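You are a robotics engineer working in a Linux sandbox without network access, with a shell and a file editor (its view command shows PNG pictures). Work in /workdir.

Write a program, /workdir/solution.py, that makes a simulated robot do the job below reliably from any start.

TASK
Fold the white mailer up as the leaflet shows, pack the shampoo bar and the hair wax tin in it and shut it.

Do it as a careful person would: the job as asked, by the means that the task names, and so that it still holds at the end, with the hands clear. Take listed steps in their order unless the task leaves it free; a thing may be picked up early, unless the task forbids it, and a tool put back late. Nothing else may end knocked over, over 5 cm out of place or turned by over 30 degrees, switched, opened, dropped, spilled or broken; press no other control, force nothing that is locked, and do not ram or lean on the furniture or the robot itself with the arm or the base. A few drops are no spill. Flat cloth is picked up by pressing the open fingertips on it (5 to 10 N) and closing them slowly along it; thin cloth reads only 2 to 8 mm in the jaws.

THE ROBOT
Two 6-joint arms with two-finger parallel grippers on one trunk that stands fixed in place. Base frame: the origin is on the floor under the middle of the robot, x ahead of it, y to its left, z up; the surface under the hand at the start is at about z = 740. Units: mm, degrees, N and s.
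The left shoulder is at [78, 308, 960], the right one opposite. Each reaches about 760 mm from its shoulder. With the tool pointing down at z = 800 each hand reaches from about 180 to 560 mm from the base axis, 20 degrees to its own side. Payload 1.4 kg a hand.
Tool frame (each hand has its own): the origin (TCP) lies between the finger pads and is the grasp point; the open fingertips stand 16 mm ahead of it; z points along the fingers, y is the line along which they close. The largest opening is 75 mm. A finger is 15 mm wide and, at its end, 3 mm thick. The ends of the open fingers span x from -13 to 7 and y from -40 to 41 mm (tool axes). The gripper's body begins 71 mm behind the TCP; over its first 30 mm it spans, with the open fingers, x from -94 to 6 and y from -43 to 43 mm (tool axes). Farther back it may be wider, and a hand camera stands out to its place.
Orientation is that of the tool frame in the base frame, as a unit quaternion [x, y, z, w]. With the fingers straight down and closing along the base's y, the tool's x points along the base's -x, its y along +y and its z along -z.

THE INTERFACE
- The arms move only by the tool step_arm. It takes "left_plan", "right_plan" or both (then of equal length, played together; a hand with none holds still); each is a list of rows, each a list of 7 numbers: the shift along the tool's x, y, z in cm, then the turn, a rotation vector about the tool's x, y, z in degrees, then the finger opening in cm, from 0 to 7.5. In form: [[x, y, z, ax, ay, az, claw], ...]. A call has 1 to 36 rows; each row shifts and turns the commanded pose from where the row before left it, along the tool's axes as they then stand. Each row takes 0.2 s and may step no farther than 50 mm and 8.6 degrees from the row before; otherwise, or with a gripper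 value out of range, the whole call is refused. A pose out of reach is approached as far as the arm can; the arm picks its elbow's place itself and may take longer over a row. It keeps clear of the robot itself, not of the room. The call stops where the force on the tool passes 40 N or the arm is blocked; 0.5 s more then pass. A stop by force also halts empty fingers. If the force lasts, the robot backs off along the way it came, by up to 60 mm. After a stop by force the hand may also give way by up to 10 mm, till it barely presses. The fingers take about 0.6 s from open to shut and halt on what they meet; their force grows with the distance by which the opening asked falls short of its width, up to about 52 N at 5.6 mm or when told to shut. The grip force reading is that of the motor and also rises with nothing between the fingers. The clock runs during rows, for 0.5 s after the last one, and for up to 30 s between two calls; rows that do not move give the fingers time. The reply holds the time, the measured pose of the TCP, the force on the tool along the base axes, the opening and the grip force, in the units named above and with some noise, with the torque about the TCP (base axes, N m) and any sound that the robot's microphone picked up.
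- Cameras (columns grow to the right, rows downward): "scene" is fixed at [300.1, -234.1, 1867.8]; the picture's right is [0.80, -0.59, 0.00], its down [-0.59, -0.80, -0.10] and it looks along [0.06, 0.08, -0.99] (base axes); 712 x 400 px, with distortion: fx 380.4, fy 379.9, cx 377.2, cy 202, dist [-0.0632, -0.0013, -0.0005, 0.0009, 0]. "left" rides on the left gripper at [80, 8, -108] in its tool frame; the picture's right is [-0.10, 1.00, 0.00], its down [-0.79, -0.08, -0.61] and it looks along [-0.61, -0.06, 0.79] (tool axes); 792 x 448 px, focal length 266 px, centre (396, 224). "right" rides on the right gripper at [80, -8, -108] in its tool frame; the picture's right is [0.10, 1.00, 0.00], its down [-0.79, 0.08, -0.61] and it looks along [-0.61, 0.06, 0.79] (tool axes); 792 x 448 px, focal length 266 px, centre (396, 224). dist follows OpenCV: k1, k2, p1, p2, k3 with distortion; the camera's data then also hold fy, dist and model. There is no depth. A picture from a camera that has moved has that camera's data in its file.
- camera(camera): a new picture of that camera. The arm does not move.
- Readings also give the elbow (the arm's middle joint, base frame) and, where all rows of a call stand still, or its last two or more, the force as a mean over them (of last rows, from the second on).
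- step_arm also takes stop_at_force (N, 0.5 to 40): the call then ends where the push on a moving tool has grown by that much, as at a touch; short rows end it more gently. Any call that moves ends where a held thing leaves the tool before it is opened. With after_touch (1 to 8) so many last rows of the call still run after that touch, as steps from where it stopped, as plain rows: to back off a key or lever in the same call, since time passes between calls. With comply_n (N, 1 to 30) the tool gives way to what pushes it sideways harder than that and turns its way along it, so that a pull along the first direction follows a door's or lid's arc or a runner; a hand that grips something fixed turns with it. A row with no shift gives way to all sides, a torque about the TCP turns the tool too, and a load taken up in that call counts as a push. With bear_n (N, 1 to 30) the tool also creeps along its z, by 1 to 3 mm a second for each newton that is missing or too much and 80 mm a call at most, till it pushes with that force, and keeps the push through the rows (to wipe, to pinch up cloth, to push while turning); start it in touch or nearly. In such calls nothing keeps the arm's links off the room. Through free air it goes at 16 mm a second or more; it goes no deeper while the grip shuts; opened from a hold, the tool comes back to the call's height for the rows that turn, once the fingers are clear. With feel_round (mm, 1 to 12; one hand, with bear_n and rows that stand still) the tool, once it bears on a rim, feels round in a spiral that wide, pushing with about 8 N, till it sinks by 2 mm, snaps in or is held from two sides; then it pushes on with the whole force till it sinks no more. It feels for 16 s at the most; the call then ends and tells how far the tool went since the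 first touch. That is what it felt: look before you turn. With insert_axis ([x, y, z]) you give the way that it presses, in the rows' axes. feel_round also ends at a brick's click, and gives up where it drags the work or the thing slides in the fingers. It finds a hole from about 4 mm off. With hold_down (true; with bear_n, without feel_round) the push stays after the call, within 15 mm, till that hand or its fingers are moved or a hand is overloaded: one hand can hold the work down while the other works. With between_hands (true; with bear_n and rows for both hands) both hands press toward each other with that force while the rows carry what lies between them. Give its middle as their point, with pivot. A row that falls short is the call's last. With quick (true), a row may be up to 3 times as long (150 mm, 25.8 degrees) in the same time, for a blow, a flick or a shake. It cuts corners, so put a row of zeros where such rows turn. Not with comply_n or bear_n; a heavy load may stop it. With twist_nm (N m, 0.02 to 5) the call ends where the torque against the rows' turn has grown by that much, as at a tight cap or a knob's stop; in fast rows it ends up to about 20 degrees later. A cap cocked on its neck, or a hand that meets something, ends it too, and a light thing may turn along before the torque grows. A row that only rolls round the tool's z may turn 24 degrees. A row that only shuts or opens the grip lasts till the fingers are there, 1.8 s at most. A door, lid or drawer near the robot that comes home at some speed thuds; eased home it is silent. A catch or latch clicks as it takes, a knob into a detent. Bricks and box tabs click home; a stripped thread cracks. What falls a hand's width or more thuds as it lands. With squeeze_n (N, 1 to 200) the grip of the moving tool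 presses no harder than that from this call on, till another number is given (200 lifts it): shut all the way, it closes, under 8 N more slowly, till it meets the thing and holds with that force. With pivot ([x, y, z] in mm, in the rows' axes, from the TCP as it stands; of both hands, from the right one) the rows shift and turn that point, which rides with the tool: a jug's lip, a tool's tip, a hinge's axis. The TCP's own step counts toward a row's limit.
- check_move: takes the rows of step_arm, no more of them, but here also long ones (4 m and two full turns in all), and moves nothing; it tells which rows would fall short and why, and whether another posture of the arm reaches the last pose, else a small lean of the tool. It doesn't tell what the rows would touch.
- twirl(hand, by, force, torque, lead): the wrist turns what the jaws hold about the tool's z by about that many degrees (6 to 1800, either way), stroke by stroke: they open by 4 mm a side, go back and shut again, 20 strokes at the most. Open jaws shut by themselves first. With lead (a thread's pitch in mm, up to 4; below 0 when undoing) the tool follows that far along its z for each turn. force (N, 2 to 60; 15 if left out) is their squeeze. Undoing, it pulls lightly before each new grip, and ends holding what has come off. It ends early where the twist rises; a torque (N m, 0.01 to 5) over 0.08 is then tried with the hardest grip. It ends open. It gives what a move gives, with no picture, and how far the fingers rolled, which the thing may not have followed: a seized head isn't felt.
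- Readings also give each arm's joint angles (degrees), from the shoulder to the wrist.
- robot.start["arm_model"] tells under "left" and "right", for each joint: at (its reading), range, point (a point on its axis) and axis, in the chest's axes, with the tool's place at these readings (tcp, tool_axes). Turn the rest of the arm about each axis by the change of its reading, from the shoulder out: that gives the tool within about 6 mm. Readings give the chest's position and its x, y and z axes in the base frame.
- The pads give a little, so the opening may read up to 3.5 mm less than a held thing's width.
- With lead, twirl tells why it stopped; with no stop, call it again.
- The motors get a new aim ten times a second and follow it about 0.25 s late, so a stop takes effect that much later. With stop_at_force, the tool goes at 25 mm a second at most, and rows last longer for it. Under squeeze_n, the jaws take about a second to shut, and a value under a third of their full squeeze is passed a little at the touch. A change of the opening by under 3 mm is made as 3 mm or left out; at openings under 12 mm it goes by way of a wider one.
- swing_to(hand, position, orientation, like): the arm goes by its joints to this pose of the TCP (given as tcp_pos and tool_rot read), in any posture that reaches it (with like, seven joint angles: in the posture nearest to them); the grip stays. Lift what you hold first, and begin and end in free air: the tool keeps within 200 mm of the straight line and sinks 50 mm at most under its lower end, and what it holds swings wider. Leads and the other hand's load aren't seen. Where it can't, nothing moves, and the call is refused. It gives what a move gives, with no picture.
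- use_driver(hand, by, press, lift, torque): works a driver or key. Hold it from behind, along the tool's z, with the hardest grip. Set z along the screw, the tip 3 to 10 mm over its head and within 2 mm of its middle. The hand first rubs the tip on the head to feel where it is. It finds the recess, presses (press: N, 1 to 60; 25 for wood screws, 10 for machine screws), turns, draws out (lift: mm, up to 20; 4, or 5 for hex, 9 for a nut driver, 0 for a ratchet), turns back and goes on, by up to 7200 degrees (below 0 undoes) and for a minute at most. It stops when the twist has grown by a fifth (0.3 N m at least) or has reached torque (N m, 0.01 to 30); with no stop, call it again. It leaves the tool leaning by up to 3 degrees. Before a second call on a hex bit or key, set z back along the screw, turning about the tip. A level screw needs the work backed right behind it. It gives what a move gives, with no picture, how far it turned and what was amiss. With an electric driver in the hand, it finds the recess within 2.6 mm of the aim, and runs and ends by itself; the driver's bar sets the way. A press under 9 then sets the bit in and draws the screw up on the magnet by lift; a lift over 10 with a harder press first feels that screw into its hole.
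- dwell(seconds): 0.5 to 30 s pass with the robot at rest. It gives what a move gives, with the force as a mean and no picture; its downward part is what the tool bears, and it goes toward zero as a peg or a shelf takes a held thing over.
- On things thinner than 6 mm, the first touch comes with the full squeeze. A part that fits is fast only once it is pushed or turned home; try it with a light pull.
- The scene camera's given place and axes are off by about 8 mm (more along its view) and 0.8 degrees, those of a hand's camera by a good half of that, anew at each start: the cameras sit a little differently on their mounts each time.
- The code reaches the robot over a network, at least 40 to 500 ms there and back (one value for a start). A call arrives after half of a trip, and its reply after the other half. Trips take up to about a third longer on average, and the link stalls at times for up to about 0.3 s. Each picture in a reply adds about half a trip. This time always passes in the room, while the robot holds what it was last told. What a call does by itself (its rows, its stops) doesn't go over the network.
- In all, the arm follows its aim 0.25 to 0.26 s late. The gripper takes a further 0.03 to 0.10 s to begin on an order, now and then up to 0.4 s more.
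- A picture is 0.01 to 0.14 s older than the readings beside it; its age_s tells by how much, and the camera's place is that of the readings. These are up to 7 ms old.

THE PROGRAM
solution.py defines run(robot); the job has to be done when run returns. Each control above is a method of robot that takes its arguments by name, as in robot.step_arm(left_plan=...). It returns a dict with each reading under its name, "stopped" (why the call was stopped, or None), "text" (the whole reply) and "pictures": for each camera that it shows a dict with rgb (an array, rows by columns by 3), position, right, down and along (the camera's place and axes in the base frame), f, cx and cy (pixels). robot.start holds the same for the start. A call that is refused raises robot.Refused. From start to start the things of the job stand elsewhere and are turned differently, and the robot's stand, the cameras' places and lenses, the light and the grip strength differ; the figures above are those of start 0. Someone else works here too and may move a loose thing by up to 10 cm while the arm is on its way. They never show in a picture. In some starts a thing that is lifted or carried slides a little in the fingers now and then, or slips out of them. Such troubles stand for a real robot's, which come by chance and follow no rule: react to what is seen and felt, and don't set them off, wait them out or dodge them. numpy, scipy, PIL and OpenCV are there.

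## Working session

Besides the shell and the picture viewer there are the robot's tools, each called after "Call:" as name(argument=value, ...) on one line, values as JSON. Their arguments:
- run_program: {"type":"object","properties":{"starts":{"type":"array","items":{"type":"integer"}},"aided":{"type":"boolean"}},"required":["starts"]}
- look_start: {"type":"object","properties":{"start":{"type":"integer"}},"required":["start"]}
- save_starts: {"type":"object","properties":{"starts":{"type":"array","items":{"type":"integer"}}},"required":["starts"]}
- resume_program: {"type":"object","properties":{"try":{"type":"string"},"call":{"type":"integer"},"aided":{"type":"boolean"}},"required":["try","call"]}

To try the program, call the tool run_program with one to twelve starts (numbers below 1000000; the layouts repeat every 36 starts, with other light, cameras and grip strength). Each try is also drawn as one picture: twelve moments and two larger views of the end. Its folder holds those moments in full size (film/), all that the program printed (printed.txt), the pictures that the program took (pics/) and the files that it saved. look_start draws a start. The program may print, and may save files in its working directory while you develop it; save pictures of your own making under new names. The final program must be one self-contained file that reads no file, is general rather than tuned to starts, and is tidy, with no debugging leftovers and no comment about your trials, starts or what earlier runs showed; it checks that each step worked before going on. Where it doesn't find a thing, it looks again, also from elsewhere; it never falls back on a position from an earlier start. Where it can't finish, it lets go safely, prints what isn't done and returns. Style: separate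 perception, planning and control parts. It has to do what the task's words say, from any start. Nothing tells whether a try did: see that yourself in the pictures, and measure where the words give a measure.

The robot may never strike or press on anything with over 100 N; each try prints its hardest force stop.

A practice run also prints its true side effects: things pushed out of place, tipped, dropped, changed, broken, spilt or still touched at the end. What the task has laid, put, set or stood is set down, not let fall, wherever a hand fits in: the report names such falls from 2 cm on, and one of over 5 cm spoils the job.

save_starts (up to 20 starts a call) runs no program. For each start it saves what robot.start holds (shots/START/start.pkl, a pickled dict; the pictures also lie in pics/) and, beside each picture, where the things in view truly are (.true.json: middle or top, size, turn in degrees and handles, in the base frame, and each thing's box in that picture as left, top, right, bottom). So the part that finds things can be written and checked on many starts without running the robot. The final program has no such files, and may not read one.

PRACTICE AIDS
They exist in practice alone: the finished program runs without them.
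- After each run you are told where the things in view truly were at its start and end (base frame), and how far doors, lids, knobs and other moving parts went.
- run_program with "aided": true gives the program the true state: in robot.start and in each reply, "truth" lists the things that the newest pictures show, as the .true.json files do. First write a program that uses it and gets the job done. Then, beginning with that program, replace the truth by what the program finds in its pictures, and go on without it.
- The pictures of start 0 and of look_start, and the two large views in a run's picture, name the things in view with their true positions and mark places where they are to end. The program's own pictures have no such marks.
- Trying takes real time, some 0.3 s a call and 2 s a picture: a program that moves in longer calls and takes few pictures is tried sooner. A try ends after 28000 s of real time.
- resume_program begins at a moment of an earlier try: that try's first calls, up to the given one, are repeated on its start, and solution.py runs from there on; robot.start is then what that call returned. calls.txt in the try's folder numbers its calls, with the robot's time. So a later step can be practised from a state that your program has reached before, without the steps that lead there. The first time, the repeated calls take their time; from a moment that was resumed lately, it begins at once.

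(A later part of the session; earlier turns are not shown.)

```bash
cd /workdir && cat dev/e_job.py | head -520
```

```text
# ---------------------------------------------------------------- the job

class Job(Bench):
    """The steps of the job. Each goes by what is seen of the mailer, so it can be begun again."""
    LOOKOUTS = [(330, 340, 180), (380, 230, 260), (400, 470, 260)]

    def __init__(self, rig):
        super().__init__(rig)
        self.near_edge = self.leaflet = None
        self.things = {}

    # ---- getting to know the table

    def look_out(self):
        """Takes both hands to one lookout after another."""
        for place in self.LOOKOUTS:
            self.park(*HANDS, at=place)
            yield

    def find_blank(self):
        for _ in self.look_out():
            views = [self.rig.look(camera) for camera in CAMERAS]
            for view in views[1:]:
                self.belief.see_fingertips(view)
            found = {view: TableMap(Sight(view, self.belief)).find_blank() for view in views}
            views.sort(key=found.get, reverse=True)
            guess = self.belief.copy().move_box(level_pose(*found[views[0]][1:]), 30, 5)
            if guess.see(views, 3).confirms(0.75):
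                self.belief.x, self.belief.P = guess.x, guess.P
                return
        raise Trouble('the mailer was not found')

    def calibrate(self, *outlooks):
        """Learns the errors of each arm from pictures of the flat blank."""
        for hand in HANDS:
            for outlook in outlooks:
                middle = apply(self.frame(), BLANK_MIDDLE / 2)
                self.rig.travel(**{hand: [overlook(self.rig.chains[hand], hand, middle, *outlook)]})
                self.glance(hand, slid=0, fingertips=True)
            self.park(hand)

    def survey(self):
        self.find_blank()
        self.calibrate((60, 150, 0, 0, -35), (30, 100, 15, 0, 35))
        self.near_edge, self.leaflet = free_table(TableMap(Sight(self.rig.look('scene'), self.belief)), self.frame())
        self.things = dict(zip(HANDS, sorted((BAR, TIN), key=lambda thing: -self.locate(thing)[1])))

    # ---- handling the things

    def sight(self, thing, *cameras, ground=TABLE):
        """x, y and yaw of a thing, or None. The cameras look in turn till one has a good view of it."""
        score, place = 0.45, None
        for camera in cameras:
            fit, where = thing.find(Sight(self.rig.look(camera), self.belief), ground)
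            if fit > score:
                score, place = fit, np.array(where)
            if score > 0.66:
                break
        return place

    def locate(self, thing):
        hand = next((h for h in HANDS if self.things.get(h) is thing), 'left')
        for _ in self.look_out():
            if (place := self.sight(thing, hand, 'scene', OTHER[hand])) is not None:
                return place
        raise Trouble(f'the {thing.name} was not found')

    def is_holding(self, hand):
        return self.rig.aim(hand).opening == 0 and abs(self.rig.readings[hand].opening - Thing.WIDTH + 1.5) < 4.5

    def carry(self, hand, *aims, **options):
        self.rig.move(hand, *[aim.opened(0) for aim in aims], carrying=True, **options)
        if not self.is_holding(hand):
            raise Trouble('the thing is not between the fingers')

    def pick(self, hand, place, leans):
        """Takes up the hand's thing; returns the grip's lean and tilt, or None where the arm can't do it so."""
        rig, thing = self.rig, self.things[hand]
        rig.travel(**{hand: [overlook(rig.chains[hand], hand, place, 50, 120)]})
        if (seen := self.sight(thing, hand, 'scene')) is not None:
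            place = seen
        for _ in range(4):
            if not (plan := plan_grip(rig.chains[hand], hand, thing, place, leans)):
                return None
            rig.travel(**{hand: [grip_at(place, *plan).backed(55)]})
            before, place = place, self.sight(thing, hand)
            if place is None:
                raise Trouble(f'the {thing.name} is no longer where it was')
            turned = (place[2] - before[2] + 90) % 180 - 90
            if np.linalg.norm((place - before)[:2]) < 15 and abs(turned) < 12:
                break
        else:
            raise Trouble(f'the {thing.name} keeps moving')
        grip = grip_at(place, plan[0] + turned, *plan[1:])
        rig.place(hand, grip.backed(30), within=2)
        rig.move(hand, grip, step=10, free=True)
        rig.move(hand, grip.opened(0), squeeze_n=12, rest=6)
        self.carry(hand, grip, rest=3)
        self.carry(hand, grip.shifted(18 * UP).pushing(UP), step=8)
        return plan[1:]

    def set_aside(self, hand, lean, tilt=0.0):
        """Sets down what the hand holds, out of the way and where it is easy to take up again."""
        down = aside(hand, lean, tilt)
        self.carry(hand, down.shifted(18 * UP).pushing(UP), step=15)
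        self.carry(hand, down, step=5)
        self.rig.move(hand, down, rest=3)
        self.rig.move(hand, down.backed(60), free=True)
        self.park(hand)

    def slide(self, hand, force=6.0):
        """Tows the hand's thing under the shut fingers, from where they can't grip it toward where they can."""
        rig, thing = self.rig, self.things[hand]
        touch, way = plan_tow(rig.chains[hand], hand, thing, self.locate(thing))
        rig.travel(**{hand: [touch.shifted(70 * UP)]})
        rig.place(hand, touch.shifted(12 * UP), within=2)
        towing = touch.pushing(force * (0.4 * unit(way) - UP))
        rig.move(hand, touch.pushing(-force * UP), towing, towing.shifted(way), step=6, rest=1)
        rig.move(hand, touch.shifted(way + 3 * UP), touch.shifted(way + 70 * UP), free=True)
        self.park(hand)

    def shift(self, hand, place):
        """Brings the hand's thing to its spot at the side, or at least nearer to it."""
        if held := self.pick(hand, place, (-25, -12, 0, 12, 24, 35, 42)):
            self.set_aside(hand, *held)
        else:
            self.slide(hand)

    def make_room(self, hand):
        for _ in range(4):
            place = self.locate(self.things[hand])
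            if SIDE[hand] * place[1] > 435:
                return
            self.shift(hand, place)
        raise Trouble(f'the {self.things[hand].name} is still in the way')

    def holds(self, place):
        return (np.abs(apply(inv(self.frame()), [*place[:2], TABLE])[:2]) < [95, 65]).all()

    def fetch(self, hand, beside):
        """Brings the hand's thing next to the mailer; tells whether it is there and sits well in the fingers."""
        thing = self.things[hand]
        if not self.pick(hand, self.locate(thing), [35]):
            self.shift(hand, self.locate(thing))
            return False
        self.carry(hand, beside.within(self.frame()), step=15)
        self.glance('scene', OTHER[hand], slid=0.5)
        place = self.sight(thing, hand, ground=TABLE + 21)
        slack = min((96 - thing.length) / 2, 15)
        if place is not None and abs((apply(inv(self.frame()), [*place[:2], TABLE]) - self.tip(hand))[1]) > slack:
            self.set_aside(hand, 35)
            return False
        return True

    def pack(self, hand):
        thing, s = self.things[hand], SIDE[hand]
        if self.holds(self.locate(thing)):
            return
        level = grip_at((s * 33, 1), 90, 35, ground=CARD).pushing(UP)
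        down = level.within(about(Y, -s * 14, np.array([s * 7, 0, CARD])))
        beside, over = level.shifted([-s * 215, -15, 18]), down.shifted([s * 2, -6, 72])
        if not any(self.fetch(hand, beside) for _ in range(4)):
            raise Trouble(f'the {thing.name} could not be gripped well')
        path = [beside.shifted(35 * UP), over.shifted([-s * 130, -12, 0]), over.shifted(-12 * Y), over]
        self.carry(hand, *[aim.within(self.frame()) for aim in path], step=15)
        self.carry(hand, *[aim.within(self.frame()) for aim in (down.shifted([s * 2, -4, 40]), down.backed(0))], step=6)
        opened = down.backed(0).opened(61)
        self.move(hand, opened, rest=3)
        way_out = [opened.shifted([s * 2, -12, 30]), *[aim.backed(0).opened(61) for aim in path[2:0:-1]]]
        self.move(hand, *way_out, step=10, free=True)
        self.park(hand)
        self.glance(*CAMERAS)
        place = self.sight(thing, *CAMERAS, ground=TABLE + CARD)
        if place is not None and not self.holds(place):
            raise Trouble(f'the {thing.name} did not stay in the mailer')

    # ---- front and back walls, with the lid to one side of the robot

    def centre_blank(self):
        x = min(max(405, self.near_edge + 95), self.leaflet - 225)
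        goal = level_pose(x, 0, 179 if abs(yaw_of(self.frame())) > 90 else 1)
        for _ in range(7):
            far, turned = apart(self.frame(), goal)
            if far < 15 and turned < 4.5:
                self.park(*HANDS)
                return self.calibrate((90, 55, 25, 20, 45), (70, 55, 25, -20, -45), (50, 60, 0, 0, 0))
            self.drag(goal, self.near_edge)
        raise Trouble('the blank would not slide into place')

    def prise(self, hand, R, push):
        """Lifts the tuck's edge by friction against one finger, so far that the lid keeps a little of the bend."""
        edge = np.array([0, 265.7, -CARD / 2])
        tip = finger_tip(R, 70, Y)
        at = tip_at(R, on_panel('tuck', edge, {}), 70, tip)
        self.approach(hand, at.shifted(14 * Y + 50 * UP), at.shifted(8 * Y + 12 * UP))
        self.move(hand, at.shifted(6 * Y + UP), at.shifted(6 * Y).pushing(-3 * UP, tip),
                  at.pushing(-2 * Y - 3 * UP, tip), at.pushing(-push * Y - 2 * UP, tip), step=3)
        path = []
        for angle in np.linspace(0, 25, 8)[1:]:
            strain = min(angle / 18, 1)
            state = {'back': angle, 'lid': 12 * strain, 'tuck': 4 * strain}
            place = on_panel('tuck', edge, state)
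            chord = unit(place - 51.5 * Y)
            aim = tip_at(rotv(0.7 * logr(panel_poses(state)['tuck'][:3, :3])) @ R, place, 70, tip)
            path.append(aim.pushing(-push * chord + 2.0 * strain * unit(UP - chord * chord[2]), tip))
        self.move(hand, *path, step=6)
        self.move(hand, *path[-2::-1], at.shifted(4 * UP), at.shifted(20 * Y + 20 * UP), step=10)
        self.glance(hand, lid=5)

    def get_under(self, hand, stroke, edge, look=True):
        """Slides the shut fingers under a raised edge."""
        out = np.array([*PANELS[stroke.panel][2], 0.0])
        under = tip_at(stroke.axes(0), [*stroke.point[:2], 1.5])
        before = under.shifted((edge - stroke.point @ out) * out)
        self.move(hand, before.shifted(30 * out + 32 * UP), step=30, rest=2 * look, free=True)
        (self.approach if look else self.place)(hand, before.shifted(14 * out + 6 * UP))
        self.move(hand, before.shifted(8 * out), under, step=4)

    def set_upright(self, hand, stroke, angle, moment):
        """Holds a wall far past upright till it only springs back to upright."""
        for seconds in (7, 12, 20):
            _, moment = self.bend(hand, stroke, angle, 151, moment)
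            self.rig.wait(seconds)
            self.move(hand, *stroke.aims(151, 62, moment, 0), step=10)
            self.glance(hand, 'scene', **{stroke.panel: 84})
            angle, moment = 62, min(moment, 300)
            if not 55 < self.angle(stroke.panel) < 81:
                break
        if self.angle(stroke.panel) < 76:
            raise Trouble(f'the {stroke.panel} wall does not stand')

    def sides(self):
        """The hand on the lid's side, the other hand, and the mailer's axis that points to the robot."""
        hand = 'right' if self.axis(-Y) @ Y > 0 else 'left'
        return hand, OTHER[hand], self.axis(-X)

    def inside_axes(self, near):
        """Tool axes for a hand between the front and back walls; near the robot it has less room to lean."""
        return hand_axes(-near, np.interp(self.frame()[0, 3], [350, 390], [12, 25]), near)

    def raise_back(self):
        pusher, holder, near = self.sides()
        R = hand_axes(Y, 52, near)
        self.hold(holder, R, (0, -25), tip_at(R, [0, -70, 70]), force=22)

        def axes(angle):
            return hand_axes(-Y, np.interp(angle, [30, 75, 110], [46, 55, 48]), near)

        def far(angle):
            """The finger bears on the tuck, and moves in on it as the lid bends."""
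            return Stroke('back', 196 - 14 * ramp(angle, 5, 38), 0, axes, {})

        stroke = Stroke('back', 50, 0, axes, {})
        if self.angle('back') < 40:
            for push in (4.5, 5.5, 6.5):
                if on_panel('tuck', 265 * Y, self.belief.angles())[2] < 9:
                    self.prise(pusher, hand_axes(-Y, 7, near), push)
            self.get_under(pusher, far(0), 265.7)
            self.move(pusher, *[far(angle).aim(angle, 300 * ramp(angle, 2, 20)) for angle in range(6, 109, 6)], step=12)
            self.move(pusher, *far(108).aims(108, 74, 300, 0), step=15)
            self.move(pusher, stroke.aim(74), step=12)
            self.belief.expect(6, lid=8).expect(5, backearL=-5, backearR=-5)
            self.set_upright(pusher, stroke, 74, 130)
        else:
            first = self.angle('back') - 20
            self.approach(pusher, stroke.aim(first).shifted(120 * Y), stroke.aim(first))
            self.set_upright(pusher, stroke, first, 130)
        self.move(pusher, self.aim(pusher).shifted(60 * Y), free=True)
        self.let_go(holder, tip_at(R, [0, -70, 70]))
        self.glance(*CAMERAS)

    def raise_front(self):
        holder, pusher, near = self.sides()
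        x = 20 * near[0]
        stroke = Stroke('front', 39, x, lambda angle: hand_axes(Y, np.interp(angle, [90, 130], [48, 57]), near), {})
        way, first = over_lid(near), self.angle('front') - 15
        if first < 15:
            angles = self.belief.angles()
            R = frame(-panel_axes('tuck', angles)[0] * np.cos(0.4) - near * np.sin(0.4), near)
            grip = tip_at(R, on_panel('tuck', [0, 243, 0], angles), 30)
            self.place(holder, grip.backed(60).shifted(60 * Y), grip.backed(45), grip, within=2)
            self.move(holder, grip.opened(0), squeeze_n=15, rest=4)
            self.approach(pusher, tip_at(stroke.axes(0), [x, -140, 25]), within=3)
            tipped = [grip.opened(0).within(about(-X, a, np.array([0, 53, 0]))) for a in (10, 20, 30)]
            self.move(holder, *tipped, step=10)
            self.belief.move_box(self.frame() @ hom(t=5 * Y), 0, 0)
            self.get_under(pusher, stroke, 112, look=False)
            self.move(holder, *tipped[1::-1], grip.opened(0), step=10)
            self.move(holder, grip, rest=2)
            self.belief.expect(3, back=angles['back'] - 2)
            way[0], first = grip.backed(35), 20
        else:
            self.approach(pusher, stroke.aim(first).shifted(-50 * Y + 30 * UP), stroke.aim(first))
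        self.glance(pusher, 'scene', slid=5, front=max(first - 14, self.angle('front')))
        R = turn(X, 5) @ self.inside_axes(near)
        self.hold(holder, R, (x, 23), *way, tip_at(R, [x, 8, 70]), force=24)
        self.glance(pusher)
        self.move(pusher, *stroke.aims(min(first, 60), 70, 280, 250), step=8)
        self.belief.expect(5, frontearL=-5, frontearR=-5)
        self.set_upright(pusher, stroke, 70, 150)
        self.move(pusher, self.aim(pusher).shifted(-50 * Y + 30 * UP), free=True)
        self.let_go(holder, tip_at(R, [x, 8, 70]), *over_lid(near)[::-1])
        self.park(*HANDS)
        self.glance(*CAMERAS)

    def face_front(self):
        """Takes the front wall between the fingers and slides the mailer round till its front faces the robot."""
        goal = level_pose(min(max(415, self.near_edge + 80), self.leaflet - 185), 0, -90)
        for _ in range(4):
            far, turned = apart(self.frame(), goal)
            if far < 12 and turned < 4:
                return
            hand, angles = 'right' if wrap(yaw_of(self.frame()) + 90) < 0 else 'left', self.belief.angles()
            s = -SIDE[hand]
            R = turn(X, 90 - angles['front']) @ self.inside_axes(s * X)
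            grip = tip_at(R, on_panel('front', [s * 20, -90, 0], angles), 30)
            way = over_lid(s * X) if turned > 40 else []
            self.approach(hand, *way, grip.backed(45).shifted(40 * UP), grip.backed(45), within=3)
            self.place(hand, grip, within=2)
            self.move(hand, grip.opened(0), squeeze_n=25, rest=4)
            now = self.frame()
            held = inv(self.rig.tool(hand)) @ now
            self.rig.move(hand, *[grip.opened(0).within(blend(now, goal, u)) for u in np.linspace(0, 1, 9)[1:]],
                          step=12, swing=5)
            self.belief.move_box(self.rig.tool(hand) @ held, 4, 3)
            self.release(hand, 60, 10)
            self.park(hand)
            self.glance(*CAMERAS, front=angles['front'])
        raise Trouble('the mailer would not turn')

    # ---- side walls, with the front to the robot

    def take_front(self, hand, lean=28):
        """Takes the front wall between the fingers, near the hand's own end of it, and presses it down upright."""
        s = -SIDE[hand]
        upright = tip_at(hand_axes(-s * X, lean, s * X), [s * (65 - 0.75 * lean), -51.5, 33], 30)
        grip = upright.within(about(X, 90 - self.angle('front'), np.array([0, -51.5, CARD / 2])))
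        self.approach(hand, grip.backed(40).shifted(30 * UP), grip.backed(40), within=3)
        self.place(hand, grip, within=2)
        self.move(hand, grip.opened(0), squeeze_n=30, rest=4)
        self.move(hand, upright.opened(0), upright.opened(0).pushing(-22 * UP))
        self.belief.loosen(2.5, 1.2).expect(1.5, front=90)

    def fold_ear(self, hand, ear, out, peak):
        angles = self.belief.angles()
        end = np.sign(PANELS[ear][3][0][1])
        first, last = np.array([(53, -8, 90), (58, -45, 82)] if end > 0 else [(45, -5, 20), (45, 20, 20)])
        stroke = Stroke(ear, 28, end * (51.5 + (9 if end > 0 else 16)),
                        lambda angle: from_side(out, *(first + (last - first) * ramp(angle, 20, 140))), angles)
        begin = min(angles[ear], 50)
        ready = stroke.aim(begin).shifted(-12 * panel_axes(ear, {**angles, ear: begin})[1])
        self.approach(hand, ready.shifted(40 * out + 75 * UP), ready.shifted(20 * out + 5 * UP), within=4)
        self.place(hand, ready, within=2)
        self.move(hand, *stroke.aims(begin, max(begin, 20), 0, 35), *stroke.aims(max(begin, 20), 70, 35, 45), step=8)
        _, moment = self.bend(hand, stroke, 70, peak, 45, 45)
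        self.rig.wait(7)
        self.move(hand, *stroke.aims(peak, 100, moment, 0), step=10)
        away = self.aim(hand).backed(0)
        self.move(hand, away.shifted(25 * out), away.shifted(60 * out + 10 * UP), free=True)
        self.glance(hand, 'scene', **({'back': angles['back'] - 5} if end > 0 else {}), **{ear: 92})

    def nudge_back(self, hand, tag, out):
        """Pushes the back wall upright by the lid's wing."""
        angles = self.belief.angles()

        def at(back):
            point = on_panel('wing' + tag, 100 * out + 148 * Y - 5 * UP, {**angles, 'back': back})
            return tip_at(from_side(out, 53, 0, 90), point)

        first = at(angles['back'] - 8)
        self.move(hand, first.shifted(45 * out), first, at(94), at(80), step=10)
        self.move(hand, at(76), at(76).shifted(60 * out), at(95).shifted(70 * out), free=True)
        self.glance(hand, 'scene', back=84)

    def line_up_ears(self, hand, tag, out):
        """Nearly closes the fingers on both ears of a side, which sets them in line."""
        grip = tip_at(hand_axes(Y, 38, -Y), 80 * out + 12 * Y + 13 * UP)
        wide = grip.shifted(-8 * out).opened(50)
        self.place(hand, wide.backed(45).shifted(60 * UP), wide.backed(45).shifted(15 * UP), wide, step=30, within=2)
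        self.move(hand, grip.opened(20), grip.opened(4), rest=2)
        self.release(hand)
        self.belief.expect(3, **{'backear' + tag: 91, 'frontear' + tag: 91})
        self.glance(hand, 'scene')

    def raise_side(self, hand, tag, out):
        def axes(angle):
            u = ramp(angle, 20, 90)
            return turn(Y, out[0] * (55 - 15 * u)) @ hand_axes(Y, 34 * u, -Y)

        holder, far = OTHER[hand], Stroke('outer' + tag, 110, -15, axes, {})
        pressed = self.aim(holder)
        eased = pressed.backed(0).pushing(-2 * UP)
        self.approach(hand, tip_at(axes(0), 238 * out - 15 * Y + 28 * UP), within=3)
        self.move(holder, eased, eased.backed(0).within(about(-out[0] * Y, 7, -83 * out)).shifted(4 * UP), step=8)
        self.get_under(hand, far, 209.8, look=False)
        self.move(holder, eased, pressed, step=8)
        self.belief.expect(2, **{'outer' + tag: 5, 'inner' + tag: 3})
        self.glance(hand, slid=2.5)
        self.move(hand, *far.aims(5, 20, 0, 150), *far.aims(20, 93, 150, 130), step=12)

    def roll_over(self, hand, tag, out):
        """One finger bears the outer wall while the other rolls the inner wall over."""
        outer, top, inner = (name + tag for name in ('outer', 'top', 'inner'))

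        def axes(lean):
            return turn(Y, out[0] * lean) @ hand_axes(Y, 34, -Y)

        def rolled(angle, anchored=1.0, radius=32, moment=130):
            bent = min(angle - 8, 92)
            state = {outer: 90, top: bent, inner: angle - bent}
            point = on_panel(inner, out * (151.1 + radius) - CARD / 2 * UP, state)
            lean = min(0.47 * (180 - angle), 57)
            opening = (84.7 - point @ out) / np.cos(np.radians(lean)) if angle > 60 else 62
            aim = tip_at(axes(lean), point, opening, finger_tip(axes(lean), opening, -out))
            force = panel_axes(inner, state)[1] * moment / np.interp(angle, [90, 100], [radius + 7, radius])
            lacking = 190 - np.cross(point - 83.2 * out, force) @ np.cross(out, UP)
            return aim.pushing(force - anchored * out * max(lacking / 30, 4))

        def pinching(lean):
            tip = finger_tip(axes(lean), min(self.rig.readings[hand].opening, 22), out)
            return tip_at(axes(lean), 84.7 * out + 32 * UP, 0, tip).pushing(-3 * out)

        self.move(hand, rolled(16, 0, 36, 60), rolled(30, 0), rolled(45, 0), rolled(60, 0), rolled(60), step=8)
        self.move(hand, *[rolled(angle) for angle in range(65, 161, 5)], step=6)
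        self.rig.clicked = False
        for _ in range(6):
            self.move(hand, pinching(-3), pinching(7), squeeze_n=18, swing=2, rest=1)
            if self.rig.readings[hand].opening < 11.5:
                break
        if self.rig.readings[hand].opening < 4.5:
            raise Trouble('the wall is not between the fingers')
        self.draw_down(hand, out, tip_at(axes(0), 80 * out + 32 * UP))
        self.release(hand, 65)
        self.belief.expect(1.5, back=90, **dict.fromkeys(side_wall(hand), 90))

    def draw_down(self, hand, out, pinch):
        """Draws the inner wall down into its slots under fingers that slide on it; their squeeze sets how hard.
        Set askew, the fingers stand wider and keep better to a light squeeze."""
        askew = pinch.within(about(UP, -13 * out[0], pinch.pose[:3, 3]))
        for grip, squeeze, push in ((pinch, 7, 13), (pinch, 13, 24), (askew, 10, 26), (askew, 8, 26), (askew, 16, 31)):
            if grip is askew:
                self.move(hand, self.aim(hand).backed(0), askew.opened(19), rest=2)
            self.move(hand, grip, squeeze_n=squeeze, rest=4 if grip is askew else 2)
            self.move(hand, grip.pushing(-push * UP), rest=1)
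            if self.rig.clicked:
                return

    def press_wall(self, hand, out, force=22):
        """Presses a fingertip on top of a finished side wall."""
        touch = tip_at(turn(Y, out[0] * 30) @ hand_axes(Y, 30, -Y), 79.5 * out + 8 * Y + 64 * UP)
        self.approach(hand, touch.backed(30), touch.shifted(8 * UP), within=1.5)
        self.move(hand, touch.pushing(-3 * UP), touch.pushing(-force * UP), step=4)
        return touch

    def fold_side(self, hand):
        tag, out = hand[0].upper(), -SIDE[hand] * X
        self.take_front(OTHER[hand])
        self.glance(hand, 'scene')
        for ear in ('backear' + tag, 'frontear' + tag):
            for peak in (156, 163):
                if self.angle(ear) < 76:
                    self.fold_ear(hand, ear, out, peak)
            if self.angle(ear) < 70:
                raise Trouble('an ear is not folded in')
        self.line_up_ears(hand, tag, out)
        for _ in range(2):
            if self.angle('back') < 82:
                self.nudge_back(hand, tag, out)
        self.raise_side(hand, tag, out)
        self.roll_over(hand, tag, out)
        self.let_go(hand, self.press_wall(hand, out).backed(70))
        self.release(OTHER[hand])
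        self.park(*HANDS)
        if not self.rig.clicked:
            self.choose({}, {'outer' + tag: 52, 'top' + tag: 53, 'inner' + tag: 62})
            if self.angle('outer' + tag) < 84:
                raise Trouble(f'the {hand} wall is not locked')
        self.belief.lock(*side_wall(hand))
        self.glance(*CAMERAS)

    # ---- the lid

    def crease(self, hand, out, panel, point, lid, peak, seconds, slant=0.64):
        """Takes a flap of the lid between the fingers and turns it to a peak, and the lid to an angle."""
        angles = self.belief.angles()

        def state(u):
            return {'lid': angles['lid'] + (lid - angles['lid']) * u ** 1.5, panel: angles[panel] + u * (peak - angles[panel])}

        def pinch(u):
            bent = {**angles, **state(u)}
            R = panel_poses(bent)[panel][:3, :3] @ frame(-out - slant * Y, -Y)
            return tip_at(R, on_panel(panel, point, bent))

        self.approach(hand, pinch(0).opened(30).backed(60), within=4)
        angles = self.belief.angles()
        self.place(hand, pinch(0).opened(30), within=2)
        self.move(hand, pinch(0), squeeze_n=30, rest=4)
        self.move(hand, *[pinch(u) for u in np.linspace(0, 1, 10)[1:]])
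        self.rig.wait(seconds)
        self.move(hand, pinch(0.78), pinch(0.55))
        self.release(hand, 50, 0)
        self.glance(hand, 'scene', **state(0.55))

    def fold_wing(self, hand, wing, out, peak):
        if self.angle(wing) < 20:
            self.crease(hand, out, wing, 94 * out + 165 * Y, self.angle('lid'), 55, 0.5)
        angles = self.belief.angles()

        def axes(angle):
            return from_side(out, *[np.interp(angle, [20, 90, 160], v) for v in ([62, 68, 75], [-5, -20, -36], [90, 85, 85])])

        def yielding(angle):
            return {'lid': angles['lid'] + np.interp(angle, [25, 55, 90, 160], [0, 6, 2, -5])}

        stroke, begin = Stroke(wing, 40, 158, axes, angles, yielding), max(angles[wing], 55)
        ready = stroke.aim(angles[wing] - 16)
        self.place(hand, ready.shifted(50 * out + 10 * UP), ready, step=30, within=2)
```

```bash
cd /workdir && sed -n 520,640p dev/e_job.py; cat dev/d_control.py
```

```text
        self.place(hand, ready.shifted(50 * out + 10 * UP), ready, step=30, within=2)
        self.move(hand, *stroke.aims(angles[wing], begin, 0, 100), step=8)
        _, moment = self.bend(hand, stroke, begin, peak, 100, 100)
        self.rig.wait(7)
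        self.move(hand, *stroke.aims(peak, 92, moment, 0), step=10)
        away = self.aim(hand).backed(0)
        self.move(hand, away.shifted(25 * out), away.shifted(70 * out + 10 * UP), free=True)
        self.glance(hand, 'scene', lid=angles['lid'], **{wing: 90})

    def fold_flaps(self, hand):
        """Folds in the wing on the hand's side, and before it the tuck if that is still to do."""
        wing, out = 'wing' + hand[0].upper(), -SIDE[hand] * X
        self.take_front(OTHER[hand], 38)
        self.glance(hand, 'scene')
        if self.angle('tuck') < 45:
            self.crease(hand, out, 'tuck', 36 * out + 226 * Y, -32, 108, 7)
        for peak in (149, 158, 165):
            if self.angle(wing) < 84:
                self.fold_wing(hand, wing, out, peak)
        self.release(OTHER[hand])
        self.park(*HANDS)
        self.glance(*CAMERAS)
        if self.angle('tuck') < 45 or self.angle(wing) < 80:
            raise Trouble('a flap of the lid is not folded in')

    def shut_lid(self, hand):
        """The rear fingertip drives the lid; as it slides toward the hinge, the front one wedges the tuck in."""
        out = -SIDE[hand] * X
        touch = self.press_wall(OTHER[hand], -out)
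        self.glance(hand, 'scene')
        if self.angle('lid') > 32:
            self.crease(hand, out, 'tuck', 45 * out + 244 * Y, -32, 75, 7, slant=0)
        angles = self.belief.angles()

        def fork(lid, lean, radius, moment=200, opening=50):
            R = turn(X, lean) @ hand_axes(-out, 52, out)
            state = {**angles, 'back': 91, 'lid': lid}
            along, normal = panel_axes('lid', state)
            hinge = on_panel('lid', -28 * out + 112.5 * Y - CARD / 2 * UP, state)
            tip = finger_tip(R, opening, Y) + 3 * X
            aim = tip_at(R, hinge + radius * along, opening, tip)
            front = apply(aim.pose, tip * [1, -1, 1]) - hinge
            if opening < 70 and lid < 66:
                wedged = np.degrees(np.arctan2(front @ normal - CARD / 2, front @ along - 99.5)) - 2
                state['tuck'] = max(wedged, angles['tuck'])
            push = panel_axes('tuck', state)[1] * min(3 * (state['tuck'] - angles['tuck']), 130) / 38
            return aim.pushing(push + normal * (moment - np.cross(front, push)[0]) / radius)

        lean = np.interp(angles['lid'], [8, 25], [-8, -26])
        first, over = fork(angles['lid'] - 7, lean, 89, 0, 75), fork(30, -31, 88)
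        self.place(hand, first.shifted(5 * UP + 140 * out), first, step=30, within=2)
        self.follow(hand, fork(angles['lid'], lean - 5, 89, 90, 75), over.opened(75), over)
        self.follow(hand, fork(32, -11, 86), fork(36, -6, 75), fork(41, -1, 65), fork(46, 4, 55), fork(49, 7, 48))
        self.follow(hand, *[fork(lid, lid - 42, 47, opening=43) for lid in (50, 57, 64)])
        self.follow(hand, fork(67, 22, 64), fork(73, 22, 77), fork(82, 22, 79))
        self.move(hand, fork(90, 22, 79, 250), step=6)
        self.move(hand, fork(90, 22, 79, 650), step=6)
        self.rig.wait(8)
        self.let_go(hand, self.aim(hand).backed(70))
        self.let_go(OTHER[hand], touch.backed(70))
        self.park(*HANDS)
        self.belief.expect(2, wingL=90, wingR=90)
        self.choose({'lid': 91, 'tuck': 88}, *[{'lid': lid, 'tuck': 56} for lid in (25, 40, 55, 70)])
        if self.angle('lid') < 84 or self.angle('tuck') < 75:
            raise Trouble('the lid is not shut')

    # ---- the whole

    def steps(self):
        """What each step does, the step, and the creases to look at again if it goes wrong."""
        return [
            ('survey the table', self.survey, []),
            *[(f'make room on the {hand}', partial(self.make_room, hand), []) for hand in HANDS],
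            ('slide the blank into place', self.centre_blank, []),
            ('raise the back wall', self.raise_back, ['back', 'lid']),
            ('raise the front wall', self.raise_front, ['back', 'front']),
            ('turn the mailer', self.face_front, []),
            *[(f'fold the {hand} wall', partial(self.fold_side, hand), ['back', *side_wall(hand)]) for hand in HANDS],
            *[(f'pack the thing on the {hand}', partial(self.pack, hand), []) for hand in HANDS],
            ('fold the tuck and the right wing', partial(self.fold_flaps, 'right'), ['lid', 'tuck', 'wingR']),
            ('fold the left wing', partial(self.fold_flaps, 'left'), ['lid', 'wingL']),
            ('shut the lid', partial(self.shut_lid, 'left'), ['lid', 'tuck', 'wingL', 'wingR']),
        ]

    def break_off(self):
        """Sets down what is being carried and takes the hands away."""
        for hand in filter(self.is_holding, HANDS):
            with contextlib.suppress(Trouble):
                if np.abs(self.tip(hand)[:2]).max() < 150:
                    high = self.aim(hand).shifted((95 - self.tip(hand)[2]) * UP)
                    self.move(hand, high, high.shifted(-SIDE[hand] * 200 * X), step=15)
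                self.set_aside(hand, 35)
        self.withdraw()

    def attempt(self, what, step, creases):
        """Tries a step up to five times; tells whether it is done."""
        for tries in range(5):
            try:
                if tries and self.things:
                    self.glance(*CAMERAS, slid=4, **{name: self.angle(name) for name in creases})
                step()
                return True
            except Trouble as trouble:
                print(f'Trouble when trying to {what}: {trouble}.')
                self.break_off()
        return False


def run(robot):
    job = Job(Rig(robot))
    steps = job.steps()
    for i, step in enumerate(steps):
        if not job.attempt(*step):
            print('Not done: ' + '; '.join(what for what, *_ in steps[i:]) + '.')
            return
    print('The mailer is folded, packed and shut.')

# ---------------------------------------------------------------- control

class Arm:
    """One arm's command, and what has been learnt about how its soft, sticky joints follow it."""
    STIFFNESS = 1000 * np.array([80, 80, 80, 11, 11.5, 10])
    CENTRE = np.array([350.0, 0.0, 800.0])
    FRICTION, SAG = slice(6, 12), slice(12, 18)
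    SAG_SIGMA = np.radians(0.15)

    def __init__(self, chain):
        self.chain = chain
        self.x = np.r_[np.zeros(6), np.radians([0.25] * 6), np.zeros(6)]
        self.P = np.diag(np.r_[np.zeros(6), np.radians([0.07] * 6), [self.SAG_SIGMA] * 6] ** 2)
        self.command = self.q = self.way = self.aim = None

    def start_over(self, reading, aim):
        """Takes the place where the hand stands as its command, which is then known only roughly."""
        self.command, self.q, self.way, self.aim = reading.pose, reading.q, np.zeros(6), aim
        self.doubt(reading)

    def doubt(self, reading, shift=0.0):
        """Allows for the command being off by a little of each joint's angle, and by a shift (mm)."""
        spread = np.linalg.inv(self.lever(reading.pose)) @ self.chain.jacobian(reading.q) * np.radians(0.45)
        self.P[:6, :6] += spread @ spread.T + np.diag([shift] * 3 + [shift / 400] * 3) ** 2

    def lever(self, pose):
        """How a small shift and turn about CENTRE moves a pose."""
        A = np.eye(6)
        A[:3, 3:] = np.cross(np.eye(3), pose[:3, 3] - self.CENTRE).T
        return A

    def command_for(self, pose, q, way, load):
        """What to ask of the joints so that they come to a pose, moving the given way and under a load."""
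        lead = way * self.x[self.FRICTION] - self.x[self.SAG] + self.chain.jacobian(q).T @ load / self.STIFFNESS
        return self.chain.forward(q + lead) @ inv(self.chain.forward(q)) @ pose

    def advance(self, aim, command, q, way):
        keep = np.exp(-np.degrees(np.abs(q - self.q).max()) / 40)
        self.x[self.SAG] *= keep
        self.P[self.SAG] *= keep
        self.P[:, self.SAG] *= keep
        self.P[self.SAG, self.SAG] += (1 - keep ** 2) * self.SAG_SIGMA ** 2 * np.eye(6)
        self.aim, self.command, self.q, self.way = aim, command, q, way

    def learn(self, reading, in_the_open=False):
        """Learns from where the free hand has come to rest. Near the work, a large error means that it touches."""
        J = self.chain.jacobian(reading.q)
        H = np.hstack([self.lever(reading.pose), -J * self.way, J])
        off = np.r_[reading.pose[:3, 3] - self.command[:3, 3], logr(reading.pose[:3, :3] @ self.command[:3, :3].T)]
        residual = off - H @ self.x
        noise = np.radians(0.08 + 0.15 * (1 - np.abs(self.way)))
        S = H @ self.P @ H.T + (J * noise ** 2) @ J.T + np.diag([0.02] * 3 + [1e-6] * 3)
        if residual @ np.linalg.solve(S, residual) > 60:
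            if in_the_open:
                self.doubt(reading, np.linalg.norm(residual[:3]) + 400 * np.linalg.norm(residual[3:]))
                self.learn(reading)
            return
        gain = self.P @ H.T @ np.linalg.inv(S)
        self.x += gain @ residual
        self.P -= gain @ H @ self.P
        R = rotv(self.x[3:6])
        self.command = hom(R, self.x[:3] + self.CENTRE - R @ self.CENTRE) @ self.command
        self.x[:6] = 0


class Rig:
    """The arms and cameras, moved and read in true poses."""

    def __init__(self, robot):
        self.robot = robot
        self.chains = {h: Chain(robot.start, h) for h in HANDS}
        self.belief = Belief(self.chains)
        self.arms = {h: Arm(self.chains[h]) for h in HANDS}
        self.clicked, self.tints = False, {}
        self.take(robot.start)
        for hand in HANDS:
            self.arms[hand].start_over(self.readings[hand], Aim(self.tool(hand), self.readings[hand].opening))

    def take(self, reply):
        self.readings = {h: Reading(reply, h) for h in HANDS}
        self.clicked |= 'heard: click' in reply.get('text', '')

    def tool(self, hand):
        """Where the hand is."""
        return self.belief.tool(hand, self.readings[hand].pose, self.readings[hand].q)

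    def aim(self, hand):
        return self.arms[hand].aim

    def look(self, camera):
        view = View(camera, self.robot.camera(camera=camera)['pictures'][camera], self.readings)
        if camera not in self.tints:
            self.tints[camera] = view.wood_tint()
        view.balance(self.tints[camera])
        if camera in HANDS:
            self.belief.wander(camera)
        return view

    def wait(self, seconds):
        self.take(self.robot.dwell(seconds=seconds))

    def next_row(self, hand, last, aim):
        """The row that leads on to an aim, and the state after it: aim, command, joint angles, their way."""
        _, command, q, way = last
        pose, q_new, _ = self.belief.reading_for(hand, aim.pose, q)
        way = np.clip(way + np.degrees(q_new - q) / 0.1, -1, 1)
        D = inv(command) @ self.arms[hand].command_for(pose, q_new, way, aim.load)
        spin = logr(D[:3, :3])
        spin *= min(1, np.radians(8.5) / (np.linalg.norm(spin) + 1e-12))
        shift = D[:3, 3] * min(1, 49 / (np.linalg.norm(D[:3, 3]) + 1e-12))
        row = [float(v) for v in (*shift / 10, *np.degrees(spin), np.clip(aim.opening, 0, 75) / 10)]
        return row, (aim, command @ hom(rotv(spin), shift), q_new, way)

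    def rows(self, paths, step, swing):
        """Cuts paths of equal length into short steps: for each hand a list of rows with the states after them."""
        rows = {h: [(None, (a.aim, a.command, a.q, a.way))] for h, a in self.arms.items() if h in paths}
        for goals in zip(*paths.values()):
            legs = {h: (rows[h][-1][1][0], goal) for h, goal in zip(paths, goals)}
            n = 1
            for begin, goal in legs.values():
                far, turned = apart(begin.pose, goal.pose)
                n = max(n, far / step, turned / swing, np.abs(goal.load - begin.load)[:3].max() / 1.5)
            n = int(np.ceil(n))
            for h, (begin, goal) in legs.items():
                for i in range(n):
                    rows[h].append(self.next_row(h, rows[h][-1][1], begin.toward(goal, (i + 1) / n)))
        return {h: r[1:] for h, r in rows.items()}

    def send(self, rows, options):
        """One call to the arms; returns the number of rows that ran, why it was stopped, and how far it fell short."""
        try:
            reply = self.robot.step_arm(**{h + '_plan': [row for row, _ in r] for h, r in rows.items()}, **options)
        except self.robot.Refused as refusal:
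            raise Trouble(f'a move was refused: {refusal}') from refusal
        self.take(reply)
        stopped = reply['stopped']
        shortfalls = re.findall(r'(left|right) hand out of reach.*?row (\d+).*?short by ([\d.]+) mm', reply['text'])
        ends = [row for _, row, _ in shortfalls] + re.findall(r'row (\d+)', stopped or '')
        done = min(len(next(iter(rows.values()))), *map(int, ends), 36)
        short = {h: float(mm) for h, _, mm in shortfalls}
        for hand, r in rows.items():
            arm, (aim, command, q, way) = self.arms[hand], r[done - 1][1]
            if hand in short:
                before = r[done - 2][1][1] if done > 1 else arm.command
                command = blend(command, before, min(1, short[hand] / (apart(command, before)[0] + 1e-6)))
                arm.doubt(self.readings[hand], short[hand] / 2)
            arm.advance(aim, command, q, way)
        if stopped:
            for hand, arm in self.arms.items():
                arm.start_over(self.readings[hand], Aim(self.tool(hand), arm.aim.opening))
        return done, stopped, max(short.values(), default=0)

    def play(self, paths, step=20.0, swing=6.0, rest=0, free=False, carrying=False, **options):
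        """Takes the hands through lists of aims of equal length. Free hands learn from where they come to rest."""
        rows = self.rows(paths, step, swing)
        if free:
            options['squeeze_n'] = 30
        for r in rows.values():
            r += [([0.0] * 6 + r[-1][0][6:], r[-1][1])] * (rest + free)
        resting = {h: arm.aim for h, arm in self.arms.items() if h not in paths}
        while len(next(iter(rows.values()))):
            done, stopped, short = self.send({h: r[:36] for h, r in rows.items()}, options)
            if short > 12:
                raise Trouble('a pose was out of reach')
            if stopped and (carrying or 'held thing left' not in stopped):
                raise Trouble(stopped)
            if stopped:
                for hand, aim in resting.items():
                    self.move(hand, aim)
            rows = {h: r[done - bool(stopped):] for h, r in rows.items()}
            if stopped or short:
                rows = self.rows({h: [state[0] for _, state in r] for h, r in rows.items()}, step, swing)
        if free:
            for hand in paths:
                self.arms[hand].learn(self.readings[hand], apply(self.tool(hand), TIP)[2] > TABLE + 170)

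    def move(self, hand, *aims, **options):
        self.play({hand: aims}, **options)

    def travel(self, **paths):
        """Moves free hands at a good pace."""
        self.play(paths, step=40, swing=8, free=True)

    def place(self, hand, *aims, within=1.0, **options):
        """Moves a free hand, and corrects it till its fingertips are that near (mm) to the last aim."""
        self.move(hand, *aims, free=True, **options)
        for _ in range(3):
            if np.linalg.norm(apply(self.tool(hand), TIP) - apply(aims[-1].pose, TIP)) < within:
                break
            self.arms[hand].q = self.readings[hand].q
            self.move(hand, aims[-1], free=True)

    def compliance(self, hand):
        """How far (mm) the fingertips give for each newton, as a matrix."""
        J = self.chains[hand].jacobian(self.arms[hand].q)
        J = J[:3] + np.cross(J[3:].T, self.aim(hand).pose[:3, :3] @ TIP).T
        return (J / Arm.STIFFNESS) @ J.T


class Bench:
    """Handling of the mailer, in its own frame."""

    def __init__(self, rig):
        self.rig, self.belief = rig, rig.belief

    def frame(self):
        return self.belief.frame()

    def angle(self, panel):
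        return self.belief.angles()[panel]

    def axis(self, direction):
        """The level axis of the mailer that is nearest to a direction of the base frame."""
        local = self.frame()[:3, :3].T @ direction
        return max((X, -X, Y, -Y), key=lambda a: a @ local)

    def aim(self, hand):
        return self.rig.aim(hand).within(inv(self.frame()))

    def tip(self, hand, tip=TIP):
        return apply(inv(self.frame()) @ self.rig.tool(hand), tip)

    def move(self, hand, *aims, **options):
        self.rig.move(hand, *[a.within(self.frame()) for a in aims], **options)

    def place(self, hand, *aims, **options):
        self.rig.place(hand, *[a.within(self.frame()) for a in aims], **options)

    def park(self, *hands, at=(330, 340, 180)):
        """Takes open hands to their own sides, where their cameras overlook the table."""
        points = {h: np.array(at) * [1, SIDE[h], 1] + TABLE * UP for h in hands}
        self.rig.travel(**{h: [from_above(self.rig.chains[h], points[h], 75, 10, 0, SIDE[h] * 20)] for h in hands})

    def withdraw(self):
        """Takes the load off both hands, opens them a little and brings them away from the work."""
        for hand in HANDS:
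            here = Aim(self.rig.tool(hand), self.rig.readings[hand].opening)
            opened = here.opened(min(here.opening + 16, 75))
            away = opened.backed(60)
            high = from_above(self.rig.chains[hand], [*away.pose[:2, 3], TABLE + 245], opened.opening, 12)
            near_work = np.linalg.norm(self.tip(hand)[:2]) < 280
            way_out = [away, away.toward(high, 0.3).shifted(40 * UP), high] if near_work else [opened.shifted(30 * UP)]
            for aim in (here, opened, *way_out):
                with contextlib.suppress(Trouble):
                    self.rig.move(hand, aim, rest=1)
            for height in (255, 180)[not near_work:]:
                with contextlib.suppress(Trouble):
                    self.park(hand, at=(330, 340, height))

    def glance(self, *cameras, slid=1.5, fingertips=False, **bent):
        """Updates the mailer's pose and creases from new pictures; 'bent' gives the likely angles of fresh folds."""
        views = [self.rig.look(camera) for camera in cameras]
        if fingertips:
            self.belief.see_fingertips(views[0])
        prior = self.belief.loosen(slid, slid / 2, slid / 1.5).expect(6, **bent).copy()
        fit = self.belief.see(views)
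        for panel in bent:
            if fit.of(panel).denies(0.55):
                fit = self.belief.take_best(views, prior.otherwise_bent(panel))
                prior.expect(4, **{panel: self.angle(panel)})
        held = any(self.rig.aim(hand).load.any() for hand in HANDS)
        if fit.denies(0.4, 80) if held else fit.denies(0.55):
            views = views if 'scene' in cameras else [self.rig.look('scene'), *views]
            fit = self.belief.take_best(views, prior.elsewhere(), 0.8)
            if not fit.confirms(0.65):
                self.belief.x, self.belief.P = prior.x, prior.P
                raise Trouble('the mailer does not look as it should')
        return fit

    def choose(self, *shapes):
        """Looks with all cameras, and goes by that of several sets of crease angles which fits best."""
        views = [self.rig.look(camera) for camera in CAMERAS]
        self.belief.take_best(views, [self.belief.copy().loosen(2, 1, 1).expect(6, **shape) for shape in shapes])

    def approach(self, hand, *aims, within=1.0, **options):
        """Brings a hand to where it is to begin, looks from there and sets it right."""
        self.move(hand, *aims, step=30, free=True, **options)
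        for _ in range(3):
            before = self.frame() @ aims[-1].pose
            self.glance(hand)
            if apart(before, self.frame() @ aims[-1].pose)[0] < 12:
                return self.place(hand, aims[-1], within=within)
            self.move(hand, self.aim(hand).backed(40), aims[-1].backed(40), aims[-1], free=True)
        raise Trouble('the mailer keeps moving')

    def hold(self, hand, R, point, *via, force=20.0):
        """Presses the shut fingers on the floor panel."""
        touch = tip_at(R, [*point, CARD])
        self.approach(hand, *via, touch.shifted(12 * UP), within=1.5)
        self.move(hand, touch.pushing(-3 * UP), touch.pushing(-force * UP), step=4)

    def let_go(self, hand, *via):
        eased = self.aim(hand).backed(0)
        self.move(hand, eased, eased.shifted(12 * UP), step=6)
        self.move(hand, *via, free=True)

    def release(self, hand, back=45, up=40):
        """Lets go of a panel that is between the fingers."""
        eased = self.aim(hand).backed(0)
        self.move(hand, eased, eased.opened(30), rest=2)
        self.move(hand, eased.opened(30).backed(back), eased.opened(30).backed(back).shifted(up * UP), free=True)

    def bend(self, hand, stroke, first, peak, moment, first_moment=0.0):
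        """Pushes a panel round till the fingertip tells that it is at the peak; returns that angle and the moment."""
        self.move(hand, *stroke.aims(first, peak, first_moment, moment), step=8)
        for _ in range(6):
            angle = stroke.angle_at(self.tip(hand), peak)
            if angle > peak - 1.5 or moment > 15 * stroke.radius:
                break
            push = self.frame()[:3, :3] @ panel_axes(stroke.panel, stroke.state(peak))[1]
            force = 0.8 * np.radians(peak - angle) * stroke.radius / (push @ self.rig.compliance(hand) @ push)
            moment += np.clip(force, 0.5, 2.5) * stroke.radius
            self.move(hand, stroke.aim(peak, moment))
        return stroke.angle_at(self.tip(hand), peak), moment

    def follow(self, hand, *aims, most=4.0):
        """Goes from aim to aim against something that yields, adding the force that it takes to keep up."""
        R, extra = self.frame()[:3, :3], np.zeros(3)
        for aim in aims:
            for _ in range(3):
                self.move(hand, Aim(aim.pose, aim.opening, aim.load + aim.pushing(extra).load), step=6, rest=1)
                behind = apply(aim.pose, TIP) - self.tip(hand)
                extra = extra + 0.7 * R.T @ np.linalg.solve(self.rig.compliance(hand) + 0.5 * np.eye(3), R @ behind)
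                extra *= min(1, most / (np.linalg.norm(extra) + 1e-9))
                if np.linalg.norm(behind[1:]) < 3.5:
                    break

    def drag(self, goal, near_edge, force=6.0):
        """Slides the flat blank some way toward a goal under one fingertip of each hand."""
        rig = self.rig
        frames, tracks = plan_drag(rig.chains, self.frame(), goal, near_edge)
        aims = {h: [from_above(rig.chains[h], point) for point in tracks[h]] for h in HANDS}
        rig.travel(**{h: [aims[h][0].shifted(70 * UP)] for h in HANDS})
        self.glance(*HANDS, slid=0.3)
        if apart(frames[0], self.frame())[0] > 10:
            return
        rig.play({h: [aims[h][0].shifted(10 * UP)] for h in HANDS}, free=True)
        rig.play({h: [aims[h][0].pushing(-2 * UP), aims[h][0].pushing(-force * UP)] for h in HANDS}, step=4)
        held = [apply(inv(self.frame()) @ rig.tool(h), TIP) for h in HANDS]
        ways = {h: [unit(way) for way in np.gradient(tracks[h], axis=0)] for h in HANDS}
        rig.play({h: [aim.pushing(force * (0.6 * way - UP)) for aim, way in zip(aims[h], ways[h])] for h in HANDS},
                 step=10, swing=4, rest=1)
        tips = [apply(rig.tool(h), TIP) for h in HANDS]
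        pose, local = (hom(frame(UP, a - b), (a + b) / 2) for a, b in (tips, held))
        self.belief.move_box(pose @ inv(local), 8, 4)
        here = {h: Aim(rig.tool(h), 0) for h in HANDS}
        rig.play({h: [here[h].shifted(3 * UP), here[h].shifted(20 * UP), here[h].shifted(80 * UP)] for h in HANDS}, free=True)
        self.glance(*CAMERAS)
```

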